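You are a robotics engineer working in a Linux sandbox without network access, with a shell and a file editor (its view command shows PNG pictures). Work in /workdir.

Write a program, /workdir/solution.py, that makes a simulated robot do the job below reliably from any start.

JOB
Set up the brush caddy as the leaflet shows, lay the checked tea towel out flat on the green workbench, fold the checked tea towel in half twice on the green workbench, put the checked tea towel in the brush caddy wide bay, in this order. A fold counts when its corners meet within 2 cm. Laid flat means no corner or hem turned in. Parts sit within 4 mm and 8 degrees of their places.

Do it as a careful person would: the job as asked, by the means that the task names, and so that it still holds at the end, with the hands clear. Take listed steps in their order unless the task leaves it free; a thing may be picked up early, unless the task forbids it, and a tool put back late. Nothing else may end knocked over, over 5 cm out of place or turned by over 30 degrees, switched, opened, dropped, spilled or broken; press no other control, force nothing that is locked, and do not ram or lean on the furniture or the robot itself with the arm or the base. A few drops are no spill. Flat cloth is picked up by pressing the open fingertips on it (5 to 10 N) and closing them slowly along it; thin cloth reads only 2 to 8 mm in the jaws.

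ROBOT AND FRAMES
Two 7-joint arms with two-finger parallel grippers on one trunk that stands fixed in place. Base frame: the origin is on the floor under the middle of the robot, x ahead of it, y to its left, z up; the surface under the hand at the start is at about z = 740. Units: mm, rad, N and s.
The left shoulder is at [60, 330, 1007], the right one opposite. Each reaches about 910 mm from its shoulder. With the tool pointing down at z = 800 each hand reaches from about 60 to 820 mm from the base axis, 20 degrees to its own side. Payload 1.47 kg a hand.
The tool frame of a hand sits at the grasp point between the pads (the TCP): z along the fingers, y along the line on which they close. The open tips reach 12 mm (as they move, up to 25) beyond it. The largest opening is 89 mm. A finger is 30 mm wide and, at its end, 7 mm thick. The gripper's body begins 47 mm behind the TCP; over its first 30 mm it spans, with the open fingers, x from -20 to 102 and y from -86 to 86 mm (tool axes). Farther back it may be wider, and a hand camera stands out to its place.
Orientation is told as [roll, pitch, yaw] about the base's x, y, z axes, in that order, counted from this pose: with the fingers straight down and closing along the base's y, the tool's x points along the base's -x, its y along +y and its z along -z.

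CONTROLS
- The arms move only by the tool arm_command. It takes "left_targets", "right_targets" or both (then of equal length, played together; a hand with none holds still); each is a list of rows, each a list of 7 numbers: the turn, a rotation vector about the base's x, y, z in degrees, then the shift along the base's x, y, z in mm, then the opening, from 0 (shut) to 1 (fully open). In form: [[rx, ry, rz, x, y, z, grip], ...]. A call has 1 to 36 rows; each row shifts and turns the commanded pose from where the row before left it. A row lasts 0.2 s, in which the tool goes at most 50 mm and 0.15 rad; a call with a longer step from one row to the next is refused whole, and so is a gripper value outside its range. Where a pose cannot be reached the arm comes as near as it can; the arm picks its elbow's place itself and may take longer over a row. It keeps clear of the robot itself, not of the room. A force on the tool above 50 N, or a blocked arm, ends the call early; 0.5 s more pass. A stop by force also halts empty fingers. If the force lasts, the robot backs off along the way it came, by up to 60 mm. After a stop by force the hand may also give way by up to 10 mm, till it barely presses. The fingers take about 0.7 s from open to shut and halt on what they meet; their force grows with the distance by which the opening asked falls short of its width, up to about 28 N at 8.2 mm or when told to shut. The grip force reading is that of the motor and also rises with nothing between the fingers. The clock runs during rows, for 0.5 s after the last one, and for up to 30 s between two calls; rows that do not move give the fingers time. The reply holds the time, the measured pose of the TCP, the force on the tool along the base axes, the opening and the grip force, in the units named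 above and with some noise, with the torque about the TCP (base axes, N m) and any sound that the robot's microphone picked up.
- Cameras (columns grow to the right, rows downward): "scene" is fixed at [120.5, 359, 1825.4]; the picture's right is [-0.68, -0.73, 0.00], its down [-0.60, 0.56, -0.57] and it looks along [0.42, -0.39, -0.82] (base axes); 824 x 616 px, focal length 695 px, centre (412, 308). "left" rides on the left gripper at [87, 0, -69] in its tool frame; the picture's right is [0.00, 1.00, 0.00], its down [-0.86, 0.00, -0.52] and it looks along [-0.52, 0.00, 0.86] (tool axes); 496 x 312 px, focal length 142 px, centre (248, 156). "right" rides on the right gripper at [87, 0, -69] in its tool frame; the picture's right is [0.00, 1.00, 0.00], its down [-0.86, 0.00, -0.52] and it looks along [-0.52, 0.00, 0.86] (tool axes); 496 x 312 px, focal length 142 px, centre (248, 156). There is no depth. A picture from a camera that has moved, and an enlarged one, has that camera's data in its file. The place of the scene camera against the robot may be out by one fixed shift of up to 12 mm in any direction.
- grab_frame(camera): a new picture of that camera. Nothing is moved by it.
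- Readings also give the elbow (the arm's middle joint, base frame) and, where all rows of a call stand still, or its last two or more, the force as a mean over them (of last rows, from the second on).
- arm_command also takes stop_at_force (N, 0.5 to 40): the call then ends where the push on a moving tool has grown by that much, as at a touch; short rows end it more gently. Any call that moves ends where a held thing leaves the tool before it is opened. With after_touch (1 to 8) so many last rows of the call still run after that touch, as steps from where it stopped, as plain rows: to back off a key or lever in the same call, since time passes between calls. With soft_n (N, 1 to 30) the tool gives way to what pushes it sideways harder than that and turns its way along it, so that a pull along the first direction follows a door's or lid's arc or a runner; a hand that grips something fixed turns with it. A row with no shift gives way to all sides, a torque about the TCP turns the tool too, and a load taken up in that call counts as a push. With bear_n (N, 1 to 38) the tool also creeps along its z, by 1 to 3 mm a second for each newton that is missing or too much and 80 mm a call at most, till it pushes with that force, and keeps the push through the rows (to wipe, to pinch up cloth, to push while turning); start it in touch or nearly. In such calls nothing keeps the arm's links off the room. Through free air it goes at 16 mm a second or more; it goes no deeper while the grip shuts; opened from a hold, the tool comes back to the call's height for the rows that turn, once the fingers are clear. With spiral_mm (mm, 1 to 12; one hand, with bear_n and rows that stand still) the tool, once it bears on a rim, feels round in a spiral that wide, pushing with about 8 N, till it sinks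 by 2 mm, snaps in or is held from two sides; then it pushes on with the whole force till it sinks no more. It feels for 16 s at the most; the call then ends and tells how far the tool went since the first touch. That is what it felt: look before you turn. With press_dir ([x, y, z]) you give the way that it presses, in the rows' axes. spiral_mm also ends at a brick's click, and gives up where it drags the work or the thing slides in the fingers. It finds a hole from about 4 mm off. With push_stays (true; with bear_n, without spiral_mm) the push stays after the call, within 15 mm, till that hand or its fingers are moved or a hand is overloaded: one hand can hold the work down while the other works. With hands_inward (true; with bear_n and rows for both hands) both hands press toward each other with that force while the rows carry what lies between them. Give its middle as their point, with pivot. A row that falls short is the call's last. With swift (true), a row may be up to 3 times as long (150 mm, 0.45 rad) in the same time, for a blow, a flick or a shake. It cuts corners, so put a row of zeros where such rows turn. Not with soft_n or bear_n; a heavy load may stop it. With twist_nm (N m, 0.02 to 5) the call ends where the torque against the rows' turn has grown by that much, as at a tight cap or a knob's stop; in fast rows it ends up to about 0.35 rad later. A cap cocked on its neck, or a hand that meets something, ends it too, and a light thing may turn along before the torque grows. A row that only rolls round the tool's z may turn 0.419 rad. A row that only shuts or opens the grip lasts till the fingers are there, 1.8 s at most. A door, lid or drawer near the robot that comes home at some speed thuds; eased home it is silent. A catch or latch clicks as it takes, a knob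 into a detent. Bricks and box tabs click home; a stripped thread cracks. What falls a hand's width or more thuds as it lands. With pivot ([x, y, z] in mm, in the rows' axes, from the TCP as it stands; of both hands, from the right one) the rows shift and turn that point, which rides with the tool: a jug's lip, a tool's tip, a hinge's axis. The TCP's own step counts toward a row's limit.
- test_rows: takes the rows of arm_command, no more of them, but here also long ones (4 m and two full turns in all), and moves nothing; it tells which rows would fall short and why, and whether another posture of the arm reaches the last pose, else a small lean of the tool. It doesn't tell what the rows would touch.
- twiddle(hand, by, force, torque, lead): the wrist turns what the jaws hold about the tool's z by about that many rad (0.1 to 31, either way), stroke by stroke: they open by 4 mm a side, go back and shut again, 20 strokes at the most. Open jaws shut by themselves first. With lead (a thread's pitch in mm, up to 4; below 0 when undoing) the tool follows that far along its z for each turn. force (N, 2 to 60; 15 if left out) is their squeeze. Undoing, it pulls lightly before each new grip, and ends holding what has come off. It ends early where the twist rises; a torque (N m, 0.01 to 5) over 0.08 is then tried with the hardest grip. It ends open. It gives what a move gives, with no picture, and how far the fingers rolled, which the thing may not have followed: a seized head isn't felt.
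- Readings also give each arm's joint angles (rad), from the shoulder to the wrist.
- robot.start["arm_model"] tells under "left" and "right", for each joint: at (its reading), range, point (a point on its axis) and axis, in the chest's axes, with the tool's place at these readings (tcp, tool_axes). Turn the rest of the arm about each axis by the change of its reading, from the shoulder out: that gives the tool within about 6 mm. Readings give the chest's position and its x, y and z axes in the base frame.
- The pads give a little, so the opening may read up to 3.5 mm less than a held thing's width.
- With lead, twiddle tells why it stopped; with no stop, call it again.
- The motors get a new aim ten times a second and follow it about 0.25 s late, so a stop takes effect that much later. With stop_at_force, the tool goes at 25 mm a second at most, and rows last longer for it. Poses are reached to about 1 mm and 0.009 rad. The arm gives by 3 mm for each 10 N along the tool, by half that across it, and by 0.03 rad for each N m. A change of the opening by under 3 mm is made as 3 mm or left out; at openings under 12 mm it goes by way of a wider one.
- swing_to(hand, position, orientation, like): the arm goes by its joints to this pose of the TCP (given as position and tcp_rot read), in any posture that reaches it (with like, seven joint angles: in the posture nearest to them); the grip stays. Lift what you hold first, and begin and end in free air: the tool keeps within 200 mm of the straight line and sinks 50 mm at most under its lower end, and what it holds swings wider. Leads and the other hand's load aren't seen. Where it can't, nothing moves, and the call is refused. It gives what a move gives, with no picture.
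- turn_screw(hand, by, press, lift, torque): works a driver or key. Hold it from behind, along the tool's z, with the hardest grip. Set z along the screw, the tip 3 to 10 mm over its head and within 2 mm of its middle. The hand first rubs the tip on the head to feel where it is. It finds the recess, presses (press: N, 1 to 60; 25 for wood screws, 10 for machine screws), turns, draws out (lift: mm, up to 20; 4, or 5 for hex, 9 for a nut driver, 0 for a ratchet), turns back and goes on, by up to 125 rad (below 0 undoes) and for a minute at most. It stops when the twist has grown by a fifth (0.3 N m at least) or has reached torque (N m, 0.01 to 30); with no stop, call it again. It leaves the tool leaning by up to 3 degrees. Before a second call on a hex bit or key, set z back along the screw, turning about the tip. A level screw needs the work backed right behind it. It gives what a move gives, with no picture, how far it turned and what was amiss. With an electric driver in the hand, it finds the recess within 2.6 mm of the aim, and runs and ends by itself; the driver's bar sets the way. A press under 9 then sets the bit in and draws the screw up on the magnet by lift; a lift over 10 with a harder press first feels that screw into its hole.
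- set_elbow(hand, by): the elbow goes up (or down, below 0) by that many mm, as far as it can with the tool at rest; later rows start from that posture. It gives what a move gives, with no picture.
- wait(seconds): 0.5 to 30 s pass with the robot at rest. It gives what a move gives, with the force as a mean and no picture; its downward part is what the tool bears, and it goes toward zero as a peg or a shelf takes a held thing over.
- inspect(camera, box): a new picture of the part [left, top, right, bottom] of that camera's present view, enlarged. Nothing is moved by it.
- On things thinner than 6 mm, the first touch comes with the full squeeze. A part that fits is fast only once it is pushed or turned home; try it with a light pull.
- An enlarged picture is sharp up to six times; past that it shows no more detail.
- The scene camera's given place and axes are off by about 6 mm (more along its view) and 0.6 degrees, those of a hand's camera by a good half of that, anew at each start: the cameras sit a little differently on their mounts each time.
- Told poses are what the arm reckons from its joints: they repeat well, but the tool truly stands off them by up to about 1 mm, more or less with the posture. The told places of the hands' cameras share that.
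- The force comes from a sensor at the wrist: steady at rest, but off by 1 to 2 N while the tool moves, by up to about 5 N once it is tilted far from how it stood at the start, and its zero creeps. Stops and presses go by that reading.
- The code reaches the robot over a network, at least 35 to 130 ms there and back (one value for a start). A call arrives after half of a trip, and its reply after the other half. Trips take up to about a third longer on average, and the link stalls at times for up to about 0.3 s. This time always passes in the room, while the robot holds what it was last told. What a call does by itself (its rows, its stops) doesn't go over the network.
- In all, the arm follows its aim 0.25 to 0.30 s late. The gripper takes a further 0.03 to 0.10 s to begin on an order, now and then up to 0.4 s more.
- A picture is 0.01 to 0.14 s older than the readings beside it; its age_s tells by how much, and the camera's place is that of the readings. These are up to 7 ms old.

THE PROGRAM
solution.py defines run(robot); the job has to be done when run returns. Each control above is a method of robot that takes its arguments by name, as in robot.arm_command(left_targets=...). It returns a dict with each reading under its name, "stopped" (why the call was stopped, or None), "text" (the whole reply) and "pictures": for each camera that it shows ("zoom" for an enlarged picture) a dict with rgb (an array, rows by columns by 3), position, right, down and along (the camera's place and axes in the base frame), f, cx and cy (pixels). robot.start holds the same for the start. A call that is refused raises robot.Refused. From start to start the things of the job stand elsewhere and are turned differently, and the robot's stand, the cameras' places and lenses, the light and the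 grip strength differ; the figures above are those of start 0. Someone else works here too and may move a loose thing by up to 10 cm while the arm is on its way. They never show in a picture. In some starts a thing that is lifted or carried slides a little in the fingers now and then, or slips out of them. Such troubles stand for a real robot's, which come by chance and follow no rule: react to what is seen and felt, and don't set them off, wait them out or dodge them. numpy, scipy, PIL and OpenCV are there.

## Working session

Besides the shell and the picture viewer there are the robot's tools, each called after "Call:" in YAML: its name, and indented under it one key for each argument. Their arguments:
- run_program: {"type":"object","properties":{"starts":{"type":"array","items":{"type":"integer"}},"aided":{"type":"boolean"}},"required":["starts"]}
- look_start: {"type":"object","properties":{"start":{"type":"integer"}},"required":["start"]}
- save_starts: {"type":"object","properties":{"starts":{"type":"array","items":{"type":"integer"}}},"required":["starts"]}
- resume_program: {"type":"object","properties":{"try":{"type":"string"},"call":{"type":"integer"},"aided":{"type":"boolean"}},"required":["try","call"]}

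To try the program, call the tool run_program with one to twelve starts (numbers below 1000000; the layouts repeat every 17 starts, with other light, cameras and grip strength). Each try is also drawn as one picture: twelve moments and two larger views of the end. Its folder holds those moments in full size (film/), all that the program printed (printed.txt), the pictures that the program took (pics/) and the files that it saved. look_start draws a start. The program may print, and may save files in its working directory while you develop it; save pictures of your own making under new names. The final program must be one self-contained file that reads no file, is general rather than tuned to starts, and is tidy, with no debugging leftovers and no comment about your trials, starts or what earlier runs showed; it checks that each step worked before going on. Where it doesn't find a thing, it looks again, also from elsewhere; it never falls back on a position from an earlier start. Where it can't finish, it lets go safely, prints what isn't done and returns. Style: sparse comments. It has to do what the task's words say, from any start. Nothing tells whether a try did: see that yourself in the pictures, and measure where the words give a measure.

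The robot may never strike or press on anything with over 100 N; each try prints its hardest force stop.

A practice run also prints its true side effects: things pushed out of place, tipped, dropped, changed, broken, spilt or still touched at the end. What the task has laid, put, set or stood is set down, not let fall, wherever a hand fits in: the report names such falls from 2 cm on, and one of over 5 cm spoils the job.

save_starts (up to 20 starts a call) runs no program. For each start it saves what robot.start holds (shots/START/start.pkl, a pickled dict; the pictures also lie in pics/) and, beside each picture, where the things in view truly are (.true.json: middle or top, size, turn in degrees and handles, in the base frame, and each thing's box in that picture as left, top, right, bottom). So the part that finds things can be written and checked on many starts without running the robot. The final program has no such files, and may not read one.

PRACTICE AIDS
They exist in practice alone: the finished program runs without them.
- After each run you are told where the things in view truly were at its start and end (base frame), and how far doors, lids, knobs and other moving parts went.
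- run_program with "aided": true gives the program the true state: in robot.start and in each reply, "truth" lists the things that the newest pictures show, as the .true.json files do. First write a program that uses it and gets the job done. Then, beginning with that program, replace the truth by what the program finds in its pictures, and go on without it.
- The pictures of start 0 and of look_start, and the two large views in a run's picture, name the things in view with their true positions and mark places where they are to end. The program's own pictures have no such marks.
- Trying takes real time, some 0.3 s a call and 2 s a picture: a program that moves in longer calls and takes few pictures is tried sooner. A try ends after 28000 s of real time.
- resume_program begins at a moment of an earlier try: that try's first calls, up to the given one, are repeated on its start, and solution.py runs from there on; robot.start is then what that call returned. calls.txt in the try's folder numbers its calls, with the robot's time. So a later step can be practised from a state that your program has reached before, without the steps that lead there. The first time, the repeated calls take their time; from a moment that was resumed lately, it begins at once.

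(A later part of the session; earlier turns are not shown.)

```bash
cd /workdir && cat src/75_spread.py src/80_fold.py exp/v1.py exp/v2.py
```

```text
# ---------------------------------------------------------------- laying the towel flat

WIDTH, LENGTH = 300.0, 312.0


class Spreading(Handling):
    def lay_kite(self, tip, inward):
        """Hangs the towel from one corner and lays it out with that corner where the left hand can take it."""
        hand = self.right
        self.pinch_corner(hand, tip, inward, 35)
        way, end = direction(100), self.home + [75, -25]
        hand.move(at(hand.p, BENCH + 200), hand.pose(at(end - 330 * way, BENCH + 440), 105, rise=125))
        self.shake(hand)
        spy(self, "kite")  # DEV
        hand.move(*[hand.pose(at(end - back * way, BENCH + height), 105) for back, height in ((430, 430), (350, 375), (30, 51), (0, 30))], speed=40)
        self.release(hand, smooth=True)

    def lay_triangle(self, cloth):
        """Hangs the kite from its head and its tail, and lays it down with its side corners ahead."""
        head, inward = cloth.point(direction(100))
        self.pinch_corner(self.right, *cloth.point(unit(cloth.farthest_from(head) - head)))
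        self.pinch(self.left, head + 24 * inward, float(np.clip(heading(-inward) % 360, 85, 120)), inward)
        grips, span = (tool(90), tool(270)), 365
        self.lift(self.pair(grips, span, 120, 276))
        self.rig.play({hand: hand.rows(hand.tip_pose(hand.tip, R, 125)) for hand, R in zip((self.left, self.right), grips)})
        self.shake(self.left, self.right)
        spy(self, "triangle")  # DEV
        far = min(300, self.back - 45 - self.home[0])
        self.rig.together(*[self.pair(grips, span, *stop) for stop in ((far, 230), (far - 105, 165), (far - 255, 42), (far - 280, 12))])
        self.release(self.right)

    def take_side_corner(self):
        head = self.left.p[:2]
        cloth = self.look((170, -260), 340)
        tip, inward = cloth.point(unit(perp(cloth.farthest_from(head) - head)))
        if not 200 < norm(tip - head) < 320:
            raise Failed("no corner came free")
        self.pinch_corner(self.right, tip, inward)

    def lay_open(self):
        """Hangs the towel from the two corners held and draws it onto the bench."""
        grips = tool(65), tool(115)
        self.lift(self.pair(grips, 225, 110, 325))
        span = self.stretch(grips)
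        self.shake(self.left, self.right)
        spy(self, "hung")  # DEV
        self.draw_on(grips, span, 325, min(287, self.back - 55 - self.home[0]))
        self.release(self.right, self.left, smooth=True)
        self.park_left()

    def stroke(self, hand, corner, tip, inward):
        """Where a hand begins and ends when it drags a corner to a new tip and direction."""
        start, end = corner.tip + 34 * corner.inward, tip + 34 * inward
        yaws = sorted((heading(corner.inward) + side for side in (-90, 90)), key=lambda yaw: abs(wrap(yaw - hand.bearing(start) + 180)))
        R = self.stance(hand, [start, end, end - 24 * inward], yaws, 48)
        goal = turn(UP, np.clip(wrap(heading(inward) - heading(corner.inward)), -40, 40)) @ R
        return start, R, end, goal if hand.reaches(at(end - 24 * inward, LOW), goal) else R, inward

    def smooth(self, strokes):
        """Drags corners to their places and strokes them out: one finger holds the cloth while the other opens."""
        for hand, (start, R, *_) in strokes.items():
            self.hover(hand, start, R, 0)
            self.touch(hand, start, R, 25)
        n = max(len(hand.path((at(end, hand.p[2]), R), speed=10, spin=5)) for hand, (_, _, end, R, _) in strokes.items())
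        rows = {}
        for hand, (_, _, end, R, inward) in strokes.items():
            rows[hand] = [hand.row()] + [hand.row(at(end - hand.p[:2], 0) / n, np.degrees(rotvec(R @ hand.R.T)) / n)] * n
            outward = -at(unit(R[:2, 1]), 0) * np.sign(R[:2, 1] @ inward)
            for hand.grip in np.linspace(0, 48, 7)[1:]:
                rows[hand].append(hand.row(4 * outward))
            rows[hand] += [hand.row()] * 2
        self.rig.play(rows, bear_n=4, press_dir=DOWN)
        self.rig.play({hand: self.withdrawal(hand) for hand in strokes})
        self.park_left()

    def smooth_hem(self, cloth, far):
        """Draws the far or the near hem out to the towel's full size."""
        corners, (ahead, aside) = cloth.four(), cloth.axes
        ends, others, out = (corners[::3], corners[1:3], ahead) if far else (corners[1:3], corners[::3], -ahead)
        depth = max(np.mean([c.tip @ out for c in others]) + LENGTH, *(c.tip @ out for c in ends)) + 4
        middle, jobs = np.mean([c.tip @ aside for c in corners]), []
        for corner, side in zip(ends, (aside, -aside)):
            goal = depth * out + max(middle * (side @ aside) + WIDTH / 2 + 7, corner.tip @ side) * side
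            goal[0] = np.clip(goal[0], min(corner.tip[0], max(self.scene.front + 10, 240)),
                              max(corner.tip[0], min(self.back - 35, self.home[0] + 325)))
            jobs.append((corner, goal, -unit(side + out)))
            log("SMOOTH", far, corner.tip, goal, corner.score)  # DEV
        try:
            strokes = [{self.right: self.stroke(self.right, *jobs[1]), self.left: self.stroke(self.left, *jobs[0])}]
        except Failed:
            strokes = [{self.right: self.stroke(self.right, *job)} for job in jobs]
        for stroke in strokes:
            self.smooth(stroke)

    def comb(self, cloth):
        """Pushes the near hem over the bench's edge, where what is turned in falls open, and draws it back."""
        corners, tracks = cloth.four(), {}
        near, reach = min(c.tip[0] for c in corners[1:3]), 95
        for hand, y, yaw in ((self.left, max(c.tip[1] for c in corners[:2]) - 50, 90), (self.right, min(c.tip[1] for c in corners[2:]) + 50, 250)):
            out = np.linspace(near + reach, self.scene.front + 12, 13)
            tracks[hand] = [(np.array([x, y]), yaw) for x in np.r_[out, [out[-1]] * 3, np.linspace(out[-1], self.home[0] + reach + 20, 16)]]
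        self.rub(tracks)

    def tidy(self, cloth, done):
        """The next small repair on a towel that lies nearly open; returns its name, or None if none is left."""
        bad = [corner.score < -0.3 for corner in cloth.four()]
        if not done or done[-1] == "comb" or not any(bad) and done[-1] != "far":
            mark("far")  # DEV
            self.smooth_hem(cloth, True)
            return "far"
        if done.count("comb") >= 2 or done.count("turn") >= 2 and done[-1] != "turn" or len(done) > 6:
            return None
        if not any(bad) and "near" not in done:
            mark("near")  # DEV
            self.smooth_hem(cloth, False)
            return "near"
        if bad[1] or bad[2] or done[-1] == "turn":
            mark("comb")  # DEV
            self.comb(cloth)
            return "comb"
        mark("turn")  # DEV
        self.turn_round(cloth.centre, (90 if bad[0] else -90) - heading(cloth.axes[0]))
        return "turn"

    def spread(self):
        """Returns the towel as seen lying flat."""
        kite, done = False, []
        for _ in range(40):
            if self.rig.reply["clock"] > TRUTH.get("until", 1e9): break  # DEV
            cloth = self.look()
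            share = cloth.area / WIDTH / LENGTH
            try:
                if share > 0.65:
                    scores = [corner.score for corner in cloth.four()]
                    log("FOUR", share, np.array(scores), done)  # DEV
                    if share >= 0.965 and min(scores) > -0.05 or share > 0.945 and min(scores) > -0.2 and len(done) >= 2:
                        return cloth
                    done.append(self.tidy(cloth, done))
                    if done[-1]:
                        continue
                done = []
                head = cloth.point(direction(100))[0]
                tail = cloth.farthest_from(head)
                if kite and norm(head - tail) > 372:
                    kite = False
                    mark("tri")  # DEV
                    self.lay_triangle(cloth)
                    self.take_side_corner()
                    mark("open")  # DEV
                    self.lay_open()
                    continue
                corners = [c for c in cloth.corners if c.score > -0.4] or cloth.corners[:1]
                corner = min(corners, key=lambda c: c.tip[1]) if corners and not kite else None
                mark("kite")  # DEV
                self.lay_kite(*((corner.tip, corner.inward) if corner else cloth.point(unit(tail - head))))
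                kite = True
            except Failed as trouble:
                log("TROUBLE", trouble)  # DEV
                print(f"Looking again: {trouble}.")
                kite = False
                done.append("failed")
                self.let_go()
        raise Failed("the towel does not lie flat")


# ---------------------------------------------------------------- folding and stowing

class Towel(Spreading):
    def fold_across(self, cloth):
        """Lifts the towel by the middles of its side hems and draws both halves onto the bench together."""
        corners = np.array([corner.tip for corner in cloth.four()])
        left, right = corners[:2].mean(0), corners[2:].mean(0)
        across, grips = unit(right - left), (tool(90), tool(270))
        self.pinch(self.right, right - 17 * across, heading(across), -across, 42, 6)
        self.pinch(self.left, left + 17 * across, heading(-across), across, 42, 6)
        self.lift(self.pair(grips, norm(right - left) - 60, 130, 182))
        span = self.stretch(grips)
        spy(self, "halves")  # DEV
        self.draw_on(grips, span, 182, 152)
        self.release(self.right, self.left)
        self.park_left()

    def fold_again(self, cloth):
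        """The same with the strip, which lies along x."""
        corners = cloth.quad()
        left, right = corners[:2].mean(0), corners[2:].mean(0)
        aside, pitches = unit(left - right), (-30, 10)
        self.pinch_layers(self.right, right + 16 * aside, tool(heading(aside), pitches[1]), 2.9, 4.5)
        self.pinch_layers(self.left, left - 16 * aside, tool(heading(aside), pitches[0]), 1.5, 12)
        grips, span = [tool(90, pitch) for pitch in pitches], norm(self.left.tip - self.right.tip)
        self.lift(self.pair(grips, span, 130, 165, aside=-105), 60)
        spy(self, "quarters")  # DEV
        self.draw_on(grips, span, 165, 148, -105)
        self.release(self.right, self.left)
        self.park_left()

    def push_aside(self, cloth, y):
        """Drags the folded towel to the right of y."""
        by = y - cloth.outline[:, 1].max()
        if by < 0:
            self.rub({self.right: [(cloth.centre + [0, s * by - 35], 180) for s in np.linspace(0, 1, 16)]})

    def scoop(self, edge, inward, yaw, depth=70):
        """Gathers all layers from an edge: the outer finger sweeps in while the inner one stands on the cloth."""
        hand, opening = self.right, depth + 6
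        xy, R = edge + inward * (opening / 2 - 6), turn(at(perp(inward), 0), -3) @ tool(yaw)
        self.hover(hand, xy, R, opening)
        self.touch(hand, xy, R, 20)
        rows = [hand.row()] * 2
        for hand.grip in np.linspace(opening, 14, 13)[1:]:
            rows.append(hand.row(at(inward, 0) * (opening - 14) / 24))
        hand.play(rows + hand.grip_rows(0) + [hand.row()] * 2, bear_n=12, press_dir=DOWN)
        log("SCOOP", hand.opening, hand.p)  # DEV

    def stow(self, cloth):
        """Carries the folded towel by its far edge and draws it into the wide bay, over the near rim."""
        hand, caddy = self.right, self.scene.caddy
        corners, side = cloth.quad(), np.sign(direction(caddy.yaw)[1])
        inward = unit(perp(corners[0] - corners[3]))
        self.scoop((corners[0] + corners[3]) / 2, inward, heading(inward) - 90 * side)
        bay, away, R = caddy.point([Caddy.BAY, 0, 0])[:2], direction(caddy.yaw - 90 * side), tool(caddy.yaw)

        def over(ahead, height):
            return hand.tip_pose(at(bay + ahead * away, BENCH + height), R)

        hand.move(at(hand.p, BENCH + 200), hand.leaning(at(hand.p, BENCH + 330), hand.R, hand.p), speed=25)
        self.check_hold(hand)
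        hand.move(over(-115, 305), over(-115, 130), speed=20)
        self.rig.wait(1.0)
        self.check_hold(hand)
        spy(self, "over bay")  # DEV
        hand.move(over(-115, 100), over(-85, 78), over(-40, 55), over(5, 32), over(18, Caddy.FLOOR + 14), speed=15)
        hand.shift([0, 0, -25], stop_at_force=2.5)
        rows = [hand.row()]
        for hand.grip in np.linspace(14, 60, 7)[1:]:
            rows.append(hand.row(at(away, 0) * 3.8))
        hand.play(rows + [hand.row()], bear_n=4, press_dir=DOWN)
        hand.move(hand.p + 30 * UP, hand.p + 220 * UP, speed=30)


def close(T,xy,h=230):
    hand=T.right; T.rise(hand,150); eye=at(xy,BENCH+h); hand.travel(*hand.leaning(*eye_at(eye,tool(180,-13)),eye)); TRUTH['tag']='close'
    zoom(hand,at(xy,BENCH)+grid([-90,90],[-100,100],0),5); TRUTH['tag']=''; true_towel()
def say(label):
    t=TRUTH['checked tea towel']; C=np.array(t['own_corners']); D=np.linalg.norm(C[:,None]-C,axis=-1)[np.triu_indices(4,1)]
    print(label,t['lies_open'],D.round().astype(int).tolist(),(C[:,2]-740).round().astype(int).tolist()); log("SAY",label,t['lies_open'],D.round().astype(int).tolist(),(C[:,2]-740).round().astype(int).tolist())
def finish(rig,S,R,T,cl):
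    say('flat')
    mark('fold1'); T.fold_across(cl); cl=T.look(); say('fold1 %d %d'%cl.box()[2:])
    mark('spin'); c,along,_,_=cl.box(); T.turn_round(c,180-heading(along)); cl=T.look(); say('spin %d %d'%cl.box()[2:])
    mark('fold2'); T.fold_again(cl); cl=T.look(); close(T,cl.centre); say('fold2 %d %d'%cl.box()[2:])
    mark('restore'); T.push_aside(cl,S.caddy.xy[1]-R.moved['caddy']-185); R.restore(); T.park_left(); cl=T.look(); say('before')
    mark('stow'); T.stow(cl); close(T,S.caddy.point([Caddy.BAY,0,0])[:2],330); say('stowed')
@guard
def run(robot):
    rig,S,R,T=begin(robot); TRUTH['until']=rig.reply['clock']+560
    finish(rig,S,R,T,T.spread())
```

Call:
run_program:
  starts: [1]
  aided: true

```text
start 1: the program ran to its end; ended at 31 s after 61 calls; force stops 0; side effects: none; picture: runs/078_start1/film.png
truly, at the start (base frame, mm): brush caddy middle [334.0, -55.0, 760.0], turned -93.0 degrees; caddy handle middle [581.0, -160.0, 791.0], turned -90.0 degrees; red tube middle [493.0, -33.0, 783.0], turned -90.0 degrees; red stencil brush middle [547.0, -83.0, 811.0], turned -90.0 degrees; paste stick middle [503.0, -136.0, 787.0], turned -90.0 degrees; yellow tube middle [493.0, -83.0, 783.0], turned -90.0 degrees; yellow stencil brush middle [547.0, 17.0, 811.0], turned -90.0 degrees; paste stick middle [547.0, -209.0, 787.0], turned -32.0 degrees; blue tube middle [627.0, 70.0, 754.0], turned -51.0 degrees; blue stencil brush middle [547.0, -33.0, 811.0], turned -90.0 degrees; paste stick middle [527.0, -301.0, 752.0], turned -179.0 degrees; checked tea towel middle [369.0, -456.0, 766.0], its own corners [[366.0, -346.0, 741.0], [330.0, -458.0, 742.0], [370.0, -567.0, 741.0], [374.0, -387.0, 781.0]], 18% lying open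; green workbench top [598.0, -348.0, 740.0], turned -90.0 degrees; brush caddy wide bay top [337.0, 0.0, 748.0], turned -93.0 degrees; small yellow t-shirt middle [469.0, 387.0, 772.0], its own corners (two of the hem, then the upper outer ends) [[378.0, 357.0, 746.0], [465.0, 349.0, 742.0], [543.0, 316.0, 743.0], [437.0, 482.0, 741.0]], the middle of its top edge [558.0, 433.0, 747.0], 23% lying open; brush board middle [533.0, -108.0, 758.0], turned -90.0 degrees
truly, at the end (base frame, mm): brush caddy middle [334.0, -55.0, 760.0], turned -93.0 degrees; caddy handle middle [581.0, -160.0, 791.0], turned -90.0 degrees; red tube middle [493.0, -33.0, 783.0], turned -90.0 degrees; red stencil brush middle [547.0, -83.0, 811.0], turned -90.0 degrees; paste stick middle [503.0, -136.0, 787.0], turned -90.0 degrees; yellow tube middle [493.0, -83.0, 783.0], turned -90.0 degrees; yellow stencil brush middle [547.0, 17.0, 811.0], turned -90.0 degrees; paste stick middle [547.0, -209.0, 787.0], turned -32.0 degrees; blue tube middle [627.0, 70.0, 754.0], turned -51.0 degrees; blue stencil brush middle [547.0, -33.0, 811.0], turned -90.0 degrees; paste stick middle [527.0, -301.0, 752.0], turned -179.0 degrees; checked tea towel middle [369.0, -456.0, 766.0], its own corners [[366.0, -346.0, 741.0], [330.0, -458.0, 742.0], [370.0, -567.0, 741.0], [374.0, -387.0, 781.0]], 18% lying open; green workbench top [598.0, -348.0, 740.0], turned -90.0 degrees; brush caddy wide bay top [337.0, 0.0, 748.0], turned -93.0 degrees
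65/115 25 ['325:ok', '250:ok', '180:ok', '120:ok', '60:ok']
65/115 35 ['325:ok', '250:ok', '180:ok', '120:ok', '60:ok']
90/90 25 ['325:ok', '250:ok', '180:ok', '120:ok', '60:ok']
90/90 35 ['325:ok', '250:ok', '180:ok', '120:ok', '60:ok']
90/270 25 ['325:ok', '250:ok', '180:ok', '120:ok', '60:ok']
90/270 35 ['325:ok', '250:ok', '180:ok', '120:ok', '60:ok']
tri 25 ['240:ok', '150:ok', '60:ok']
fold2 -105 25 ['165:ok', '110:ok', '60:ok']
fold2 -105 35 ['165:ok', '110:ok', '60:ok']
fold2 -75 25 ['165:short: row 4 (row 4: the arm*', '110:ok', '60:ok']
fold2 -75 35 ['165:ok', '110:ok', '60:ok']
fold2 -135 25 ['165:ok', '110:ok', '60:ok']
fold2 -135 35 ['165:ok', '110:ok', '60:ok']
left hand would fall short: row 1 (row 1: the arm would meet the other arm; short by 31.0 mm and 0.0 rad; no clear posture reaches the last pose from here; it does with the tool turned by [-0.052, 0.454, -0.262] rad about the base axes)
```

```bash
cd /workdir && cat src/55_assembly.py src/57_room.py src/45_scene.py
```

```text
# ---------------------------------------------------------------- setting up the caddy

TRIES = 10
# The leaflet's steps: a part, the place of its foot in the caddy and how deep it goes in.
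STEPS = ([(tube, (Caddy.PEGS, v, Caddy.FLOOR), 14) for tube, v in zip(TUBES, Caddy.ROW)]
         + [(brush, (Caddy.PEGS, v, Caddy.PEG_TOP), 61) for brush, v in zip(BRUSHES, Caddy.ROW)]
         + [(STICK, (Caddy.HOLES, v, Caddy.FLOOR), 20) for v in Caddy.ROW]
         + [(HANDLE, (Caddy.SLOT, 0, Caddy.FLOOR), 33)])


def shift_between(old, new):
    """The level motion (p, R) that takes a thing to where it is seen now."""
    swing = new.yaw - old.yaw if isinstance(old, Flat) else 0 if old.upright else heading(new.axis) - heading(old.axis)
    R = turn(UP, swing)
    a, b = (thing.point([0, 0, 0]) if isinstance(thing, Flat) else thing.head if thing.upright else thing.centre
            for thing in (old, new))
    return at(b - R @ a, 0), R


def shifted(pose, motion):
    return motion[0] + motion[1] @ pose[0], motion[1] @ pose[1]


class Assembly:
    def __init__(self, scene):
        self.scene, self.hands = scene, list(scene.rig.hands.values())
        self.done = []
        self.load = None

    def seat(self, step):
        return step[0].standing(self.scene.caddy, step[1])

    def parts(self, but=None):
        return [self.seat(step) for step in self.done if step is not but] + [part for part in self.scene.loose if part is not but]

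    def blocks(self, but=None):
        return self.scene.blocks(self.parts(but))

    def clear_view(self, view, thing, but):
        """The view less the other parts that stand in front of a thing."""
        distance = norm((thing.centre - view.eye)[:2])
        return view.without([part.hull() for part in self.parts(but) if 8 < norm((part.centre - thing.centre)[:2])
                             and norm((part.centre - view.eye)[:2]) < distance + 10])

    def take_stock(self):
        scene = self.scene
        space = scene.survey()
        kinds = [step[0] for step in STEPS if step not in self.done]
        scene.loose = []
        for kind in dict.fromkeys(kinds):
            scene.loose += scene.find_parts(space, kind, kinds.count(kind), self.parts())
        return len(scene.loose) == len(kinds)

    def holds(self, hand, part):
        return part.width - 4.5 < hand.opening < part.width + 3

    def pick(self, move):
        """Grips a part where a close look shows it."""
        hand, part = self.scene.use(move.hand), move.part
        hand.grip = part.width + SPARE
        carry(hand, (move.pick[0] + HOVER * UP, move.pick[1]), self.blocks())
        TRUTH["tag"] = "pick"  # DEV
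        view = self.clear_view(close_view(hand, part.hull()), part, part)
        if isinstance(part, Handle):
            seen, sure = part.fitted([view], 3.0, 1.0, 0.3)
        else:
            seen, sure = part.fitted([view], 7.0, 1.0, 0.3, (35 * (part.upright and part.length > 100), 0))
        log("PICK", part.name, sure, seen.centre - part.centre, seen.axis * 100, true_miss(seen))  # DEV
        note(kind="pick", part=part, seen=seen)  # DEV
        if sure < 0.2:
            if not self.scene.is_doubted(part):
                self.scene.doubted.append(part.centre)
                raise Failed(f"the {part.name} is no longer there")
            seen = part
        p, R = shifted(move.pick, shift_between(part, seen))
        hand.move((p + 32 * UP, R))
        if hand.move(p, stop_at_force=4):
            hand.move(p + HOVER * UP)
            raise Failed(f"something is in the way of the {part.name}")
        hand.set_grip(max(part.width - 9, 0))
        if not self.holds(hand, part):
            self.let_go(hand, part)
            raise Failed(f"the fingers missed the {part.name}")
        self.load = move, (p, R)
        hand.move(p + HOVER * UP, speed=20)

    def let_go(self, hand, part):
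        hand.set_grip(part.width + SPARE, 2)
        self.load = None
        hand.move(hand.p + HOVER * UP, speed=25)

    def put_back(self):
        move, (p, R) = self.load
        if self.holds(move.hand, move.part):
            carry(move.hand, (p + HOVER * UP, R), self.blocks(move.part), move.load())
            move.hand.move(p - 3 * UP, stop_at_force=8 if isinstance(move.part, Handle) else 3)
        self.let_go(move.hand, move.part)

    def pass_rim(self, hand, p):
        """Eases the handle past the rim; where an end lands on it, tries again a little toward the other end."""
        along, rim = at(direction(self.scene.caddy.yaw + 90), 0), p[2] + Caddy.RIM - Caddy.FLOOR
        step, free = 0.0, hand.moment
        for attempt in range(1, 11):
            for depth in (3, 6, 9):
                landed = hand.move(at(hand.p, rim - depth), speed=1.5, stop_at_force=2.5) or norm(hand.moment - free) > 0.1
                log("MOMENT", depth, (hand.moment - free) * 100)  # DEV
                if landed:
                    break
            else:
                return
            on_jaws = hand.p[2] > rim + 7.5
            hand.shift(-0.8 * UP)
            pressed = hand.moment
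            hand.shift(4 * UP)
            lever = np.cross(UP, pressed - hand.moment) @ along
            log("RIM", hand.p - p, pressed - hand.moment, lever)  # DEV
            if on_jaws:
                hand.shift(np.cross(UP, along) * 1.5 * attempt * (-1) ** attempt)
            else:
                step = -np.sign(lever) * (0.8 if lever * step > 0 else 1.4)
                hand.shift(step * along)

    def foot_error(self, hand, rod, view):
        """How far the foot of a held rod, whose height is known, has swung aside in the fingers."""
        points, tangents, signs = rod.contours(view, (0, 0), rod)
        pads, closing = hand.p + 14 * hand.R[:, 2], hand.R[:, 1]

        def moved(points, x):
            return pads + (points - pads) @ turn(closing, x[0]).T + x[1] * closing + x[2] * np.cross(closing, UP) + x[3] * UP

        fits = [refine([view], lambda x, _: (moved(points, x), tangents, signs), [tilt, 0, 0, 0], [4, 2, 1.5, 0.7], (4, 3, 1.8, 1.2))
                for tilt in (0, -4, 4)]
        x, share = max(fits, key=lambda fit: fit[1] - 0.004 * abs(fit[0][0]))
        log("FOOT", x, share, moved(rod.foot, x) - rod.foot)  # DEV
        return at(moved(rod.foot, x) - rod.foot, 0) * (share > 0.5)

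    def put(self, move, depth):
        hand, scene, held = move.hand, self.scene, move.part
        planned, slid = scene.caddy, 0.0
        carry(hand, (move.place[0] + (max(depth, 14) + SPARE + 4) * UP, move.place[1]), self.blocks(held), move.load())
        for attempt in range(5):
            if not self.holds(hand, held):
                raise Failed(f"the {held.name} slipped out")
            TRUTH["tag"] = "put"  # DEV
            now = move.carried().moved(-slid * UP, np.eye(3))
            view = close_view(hand, move.goal.hull() * [1, 1, 0] + (BENCH + 25) * UP, 65)
            caddy, share = scene.caddy.fitted([view.without([part.hull() for part in self.parts(held) + [now]])], 3.0, 0.6, 0.3)
            log("PUT", held.name, share, caddy.xy - scene.caddy.xy, caddy.yaw - scene.caddy.yaw, true_miss(now))  # DEV
            note(kind="put", caddy=caddy, before=scene.caddy, nominal=now)  # DEV
            if share < 0.3:
                raise Failed("the caddy is no longer there")
            scene.caddy = caddy
            p, R = shifted(move.place, shift_between(planned, caddy))
            if attempt and isinstance(held, Rod):
                p -= self.foot_error(hand, now, view) + (0, 0, 2, -2, 0)[attempt] * np.cross(R[:, 1], UP)
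            hand.move((at(p, min(hand.p[2], p[2] + depth + 10)), R))
            if isinstance(held, Handle):
                self.pass_rim(hand, p + slid * UP)
            if depth:
                hand.move(at(hand.p, p[2] + depth - 5), speed=2.5, stop_at_force=7) or hand.move(at(hand.p, p[2] - 6), stop_at_force=7)
            else:
                hand.move(p - 6 * UP, stop_at_force=3)
            log("SHORT", hand.p - p)  # DEV
            if depth and hand.p[2] - p[2] > 5:
                stuck = hand.p[2] - p[2] > depth - (13 if isinstance(held, Handle) else 2)
                if not stuck or attempt == 4:
                    hand.play([hand.row()] * 4, bear_n=10, press_dir=[0, 0, -1], **({"spiral_mm": 4} if stuck else {}))
                    log("PRESS", hand.p - p)  # DEV
            short = hand.p[2] - p[2]
            if short < (max(depth - 4, 10) if isinstance(held, Rod) else 6):
                self.let_go(hand, held)
                return move.goal.moved(*shift_between(planned, caddy))
            if isinstance(held, Handle) and short < 20:
                hand.move(at(hand.p, p[2] + depth + 20), speed=15)
                break
            slid = float(np.clip(short - depth, 0, 12))
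            hand.move(at(hand.p, p[2] + depth + slid + 6))
        raise Failed(f"the {held.name} does not go in")

    def is_home(self, hand, handle):
        """Presses on the handle's top, near each end, and feels whether it is down on the floor."""
        hand.grip = 0
        for _ in range(2):
            proud = []
            for u in (32, -32):
                p = handle.point([u, 0, 90 + TIP])
                R = tool(handle.yaw + 180 * (abs(wrap(handle.yaw - hand.yaw)) > 90))
                p, R = hand.leaning(p, R, p - TIP * UP, 70)
                carry(hand, (p + 25 * UP, R), self.blocks())
                hand.move(p - 6 * UP, stop_at_force=6)
                proud.append(hand.p[2] - p[2])
                hand.move(p + 70 * UP)
            log("PROUD", np.array(proud))  # DEV
            if max(proud) < 4.5:
                return True
        return False

    def moves(self, part, step):
        """A way to its seat: straight there, or else by way of the bay, where it can be gripped anew."""
        caddy, blocks, seat, depth = self.scene.caddy, self.blocks(part), self.seat(step), step[2]
        direct = plan_move(self.hands, part, seat, depth, blocks)
        if direct or isinstance(part, Handle):
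            return direct and (direct.cost, direct, depth)
        middle = caddy.point([Caddy.BAY, 0, Caddy.FLOOR])
        rests = [part.placed(middle + part.length / 2 * UP)]
        for yaw in (180, 270, 90, 225, 135) if not part.upright else ():
            axis = at(direction(caddy.yaw + yaw), 0)
            rests.append(part.placed(middle + part.radius * UP - (70 - part.length / 2) * axis, axis))
        for rest in rests:
            first = plan_move(self.hands, part, rest, 0, blocks)
            second = first and plan_move(self.hands, rest, seat, depth, blocks)
            if second:
                return 10 + first.cost + second.cost, first, 0
        return None

    def seated(self, views, step):
        seat = self.seat(step)
        views = [self.clear_view(view, seat, step) for view in views]
        if isinstance(seat, Handle):
            seen, sure = seat.fitted(views, 2.0, 1.0, 4.0)
        else:
            seen, sure = seat.fitted(views, 3.0, 4.0, 4.0, (step[2] * (not seat.bore), 0))
        log("CHECK", seat.name, sure, seen.centre - seat.centre, seen.axis * 100, true_miss(seat))  # DEV
        note(kind="check", seat=seat, seen=seen)  # DEV
        return sure > 0.2 and norm(seen.centre - seat.centre) < 7 and abs(seen.centre[2] - seat.centre[2]) < 4

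    def look_over(self, steps):
        """Keeps as done those of the steps whose parts are seen in their seats."""
        scene, views = self.scene, []
        hand, target = scene.use(scene.rig.right), scene.caddy.point([85, 0, 70])
        TRUTH["tag"] = "over"  # DEV
        for ahead in (-60, 90):
            look_down(hand, target + at(direction(scene.caddy.yaw) * ahead, 0), 300, hand.bearing(target) + 180)
            views.append(close_view(hand, scene.caddy.point(grid([30, 155], [-100, 100], [8, 120])), 10))
        self.done = steps
        scene.caddy = scene.caddy.fitted([view.without([part.hull() for part in self.parts()]) for view in views], 4.0, 1.5, 0.5)[0]
        self.done = [step for step in steps if self.seated(views, step)]

    def do(self, step):
        scene = self.scene
        for _ in range(3):
            ways = [way for way in (self.moves(part, step) for part in scene.loose if part.name == step[0].name) if way]
            if not ways:
                raise Failed(f"no {step[0].name} is in sight and in reach")
            _, move, depth = min(ways, key=lambda way: way[0])
            log("MOVE", step[0].name, move.hand.side, move.cost, depth)  # DEV
            self.pick(move)
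            rest = self.put(move, depth)
            scene.loose.remove(move.part)
            if isinstance(rest, Handle) and not self.is_home(move.hand, rest):
                raise Failed("the handle does not sit right")
            if depth:
                self.done.append(step)
                TRUTH["tag"] = "check"  # DEV
                if not self.seated([close_view(move.hand, self.seat(step).hull())], step):
                    self.look_over(self.done)
                if step not in self.done:
                    raise Failed(f"the {step[0].name} does not sit right")
                return
            scene.loose.append(rest)
        raise Failed(f"the {step[0].name} cannot be brought to its place")

    def run(self):
        """Returns the names of the parts that are not in place."""
        tried = []
        for attempt in range(TRIES):
            try:
                if self.load:
                    self.put_back()
                if not self.take_stock():
                    if tried:
                        self.look_over(tried)
                    if not self.take_stock() and attempt < TRIES - 3:
                        raise Failed("not all parts are in sight")
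                for step in STEPS:
                    if step not in self.done:
                        tried += [step] * (step not in tried)
                        self.do(step)
                self.look_over(self.done)
                if len(self.done) == len(STEPS):
                    break
            except Failed as trouble:
                log("TROUBLE", trouble)  # DEV
                print(f"Looking again: {trouble}.")
        return [step[0].name for step in STEPS if step not in self.done]


# ---------------------------------------------------------------- making room

class Room:
    """Slides the caddy and the board to the left, to make room for the towel, and back again."""
    SIDE = -190.0
    # Where each is gripped, the tool's yaw against its own and the width between the fingers.
    HOLDS = {"caddy": ((-153, 0, 14 + TIP), 90, 4), "board": ((-50, 14, 16 + TIP), 180, 34)}

    def __init__(self, scene):
        self.scene = scene
        self.moved = dict.fromkeys(self.HOLDS, 0.0)

    def find(self, name):
        scene = self.scene
        for _ in range(3):
            thing, hand = getattr(scene, name), scene.use(scene.rig.right)
            if thing:
                look_down(hand, thing.point([0, 0, 0]), 330, hand.bearing(thing.xy) + 180)
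                view = close_view(hand, thing.point(grid([-155, 155], [-80, 80], 20)), 20)
                seen, share = thing.fitted([view], 8.0, 2.0, 0.5)
                log("ROOM", name, share, seen.xy, seen.yaw, seen.xy - thing.xy)  # DEV
                if share > 0.28:
                    setattr(scene, name, seen)
                    return seen
            scene.survey()
        raise Failed(f"the {name} is not to be seen")

    def slide(self, name, thing, by):
        local, yaw, width = self.HOLDS[name]
        p = thing.point(local)
        poses = [(hand, tool(thing.yaw + yaw + flip)) for hand in self.scene.rig.hands.values() for flip in (0, 180)]
        others = np.array([b for other in self.scene.furniture() if other is not thing for b in other.blocks()]
                          + [block(self.scene.caddy.point([95, 0, 0]), (55, 95), BENCH + 155, self.scene.caddy.yaw)])
        poses = [(hand, R) for hand, R in poses if abs(wrap(split_pose(R)[1] - hand.bearing(p))) > 35
                 and all(hand.reaches(p + shift, R) for shift in ([0, by, 0], [0, by, 150], [0, 0, 150], [0, 0, 0]))]
        if not poses:
            raise Failed(f"the {name} is out of reach")
        hand, R = max(poses, key=lambda pose: min(clearance(p + gripper(width + 20) @ pose[1].T, others), 30)
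                      - abs(norm(p[:2] - pose[0].chain.shoulder[:2]) - 450) / 20)
        self.scene.use(hand).move(hand.leaning(at(hand.p, max(hand.p[2], CRUISE)), hand.R, hand.p), grip=width + 20)
        hand.travel(*hand.leaning(at(p, CRUISE), R, p))
        hand.move((p + 40 * UP, R))
        if not hand.move(p, stop_at_force=4):
            hand.set_grip(max(width - 9, 0))
            if width - 4 < hand.opening < width + 4:
                hand.shift([0, by, 0], speed=12)
                self.moved[name] += hand.p[1] - p[1]
                thing.xy = thing.xy + (hand.p - p)[:2]
            hand.set_grip(width + 20, 2)
        hand.move(hand.p + 50 * UP, hand.leaning(at(hand.p, CRUISE), R, hand.p))

    def arrange(self, wanted):
        for name in self.HOLDS:
            for _ in range(4):
                thing = self.find(name)
                by = wanted(name, thing)
                if abs(by) < 12:
                    break
                self.slide(name, thing, by)
            else:
                raise Failed(f"the {name} does not move")

    def make(self):
        def wanted(name, thing):
            u, v, du, dv, _ = thing.SOLID[0]
            ys = thing.point(grid([-du, du], [-dv, dv], 0))[:, 1]
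            return max(min(self.SIDE + 50 * (name == "caddy") - ys.min(), self.scene.left_edge - 8 - ys.max()), 0)

        self.arrange(wanted)

    def restore(self):
        self.arrange(lambda name, thing: -self.moved[name])


# ---------------------------------------------------------------- the scene

class Scene:
    """Where the things are, as last seen."""
    LOW, HIGH = (170, -680), (900, 380)

    def __init__(self, rig):
        self.rig = rig
        self.caddy = self.board = self.leaflet = self.heap = None
        self.front = self.left_edge = None
        self.loose, self.doubted = [], []
        self.calibrated = set()
        self.surveys = 0

    def park(self, hand):
        p = hand.chain.shoulder + [300, np.sign(hand.chain.shoulder[1]) * 110, 90]
        if norm(hand.p - p) > 20:
            hand.move(hand.leaning(at(hand.p, max(hand.p[2], CRUISE)), hand.R, hand.p))
            hand.travel(p, tool(hand.bearing(p) + 180))

    def use(self, hand):
        self.park(self.rig.left if hand is self.rig.right else self.rig.right)
        return hand

    def wide_views(self):
        """Pictures of the bench from several places, a little different each time."""
        left, right = self.rig.left, self.rig.right
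        jog = at(35 * direction(137 * self.surveys), 0) * (self.surveys > 0)
        self.surveys += 1
        views = {left: [], right: []}
        TRUTH["tag"] = "wide"  # DEV
        for hand, eye, R in ((left, (520, 130, 470), tool(180, -15)), (right, (470, -330, 470), tool(180, -13)),
                             (right, (520, -330, 470), tool(180, -42)), (right, (290, -70, 400), tool(-20, 10))):
            self.use(hand).travel(*hand.leaning(*eye_at(eye + BENCH * UP + jog, R), eye + BENCH * UP))
            views[hand] += panorama(hand) if R[2, 2] < -0.9 else [hand.picture([100, 0, 396, 186])]
        TRUTH["tag"] = ""  # DEV
        for hand in views:
            hand.lens.cast = bench_cast(views[hand])
        return views

    def find(self, kind, space, least):
        fits = [(score, *thing.fitted(space.views)) for score, thing in kind.candidates(space, 3) if score > least]
        if not fits:
            return None
        score, thing, share = max(fits, key=lambda fit: fit[0] * (fit[2] + 0.1))
        log("FIND", kind.__name__, score, share, thing.xy, thing.yaw)  # DEV
        return thing

    def survey(self):
        """Finds everything but the small parts; returns what it saw."""
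        views = self.wide_views()
        every = sum(views.values(), [])
        self.caddy = self.find(Caddy, Space(every, self.LOW, self.HIGH), 0.2)
        if self.caddy is None:
            raise Failed("the caddy is not to be seen")
        for hand in (self.rig.right, self.rig.left):
            if hand not in self.calibrated:
                self.caddy = calibrate(self.use(hand), self.caddy, views[hand])
                self.calibrated.add(hand)
        space = self.on_bench(Space(every, self.LOW, self.HIGH))
        self.caddy = self.caddy.fitted(every, 2.0, 1.0, 0.3)[0] if self.surveys > 1 else self.caddy
        self.board = self.find(Board, space.within(~self.caddy.covers(space.xy, 30)), 0.12) or self.board
        behind = (self.board or self.caddy).xy[0] + 50
        self.leaflet = self.find(Leaflet, Space(every, (behind, -800), (1000, 330)), 0.3) or self.leaflet
        plan = Plan(views[self.rig.right][:4], (220, -750), (730, 50), BENCH + 10)
        self.heap = Cloth(plan, ~np.any([thing.covers(plan.xy, 12) for thing in self.furniture()], 0))
        return space

    def on_bench(self, space):
        """Finds the bench's front and left edges; returns the space over it."""
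        labels, _ = ndimage.label(ndimage.binary_opening(space.level(BENCH)[COLOURS.index("bench")] > 0.5, iterations=4))
        sizes = np.bincount(labels.ravel())
        sizes[0] = 0
        x, y = space.xy[sizes[labels] > sizes.max() / 8].T
        self.front, self.left_edge = np.percentile(x, 0.3) + 1, np.percentile(y, 99.7) - 3
        log("BENCH", self.front, self.left_edge)  # DEV
        return space.within((space.xy[..., 0] > self.front) & (space.xy[..., 1] < self.left_edge))

    def furniture(self):
        return [thing for thing in (self.caddy, self.board, self.leaflet) if thing]

    def obstacles(self):
        """The blocks of the furniture, with the caddy set up."""
        return np.array([b for thing in self.furniture() + [part.standing(self.caddy, foot) for part, foot, _ in STEPS]
                         for b in thing.blocks()])

    def floor(self, point):
        for thing in (self.caddy, self.board):
            if thing and thing.covers(point):
                return BENCH + thing.SOLID[0][4]
        return BENCH

    def settled(self, rod):
        """The rod set level on what is under it, if it is nearly so."""
        axis = UP if rod.upright else at(rod.axis, 0)
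        level = rod.placed(rod.centre + (self.floor(rod.centre) - rod.floor) * UP, axis)
        return level if norm(level.centre - rod.centre) < 8 and norm(level.axis - rod.axis) < 0.15 else rod

    def is_doubted(self, part):
        return any(norm(centre - part.centre) < 8 for centre in self.doubted)

    def find_parts(self, space, kind, count, taken):
        """The likeliest parts of a kind that are not where other things are."""
        if kind is HANDLE:
            handle = self.find(Handle, space, 0.1)
            if handle:
                handle.rise = self.floor(handle.centre) - BENCH
            return [handle.fitted(space.views, 2.0)[0]] if handle else []
        hidden = (35 if kind.length > 100 else 0, 0)
        fits = [rod.fitted(space.views, hidden=hidden if rod.upright else (0, 0)) for rod in kind.candidates(space, count + 2)]
        found = []
        for rod, sure in sorted(fits, key=lambda fit: self.is_doubted(fit[0]) - fit[1]):
            printed = self.leaflet and self.leaflet.covers(rod.centre, -5)
            others = np.array([b for other in found + taken for b in other.blocks()]).reshape(-1, 9)
            if sure > 0.15 and not printed and clearance(np.linspace(rod.foot, rod.head, 9), others) > 0:
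                found.append(self.settled(rod))
                log("PART", kind.name, sure, rod.centre, rod.axis * 100, true_miss(found[-1]))  # DEV
        return found[:count]

    def blocks(self, things):
        """The obstacles that the furniture, the towel and the given things make."""
        blocks = [b for thing in self.furniture() + things for b in thing.blocks()]
        if self.heap.found:
            inside = ndimage.distance_transform_edt(self.heap.mask)[::12, ::12]
            for xy, depth in zip(self.heap.plan.xy[::12, ::12][inside > 4], inside[inside > 4]):
                if all(clearance(at(xy, BENCH)[None], np.array(rod.blocks())) > 8 for rod in self.loose if not rod.upright):
                    blocks.append(block(xy, (0, 0), BENCH + min(depth, 35), radius=4))
        return np.array(blocks)
```

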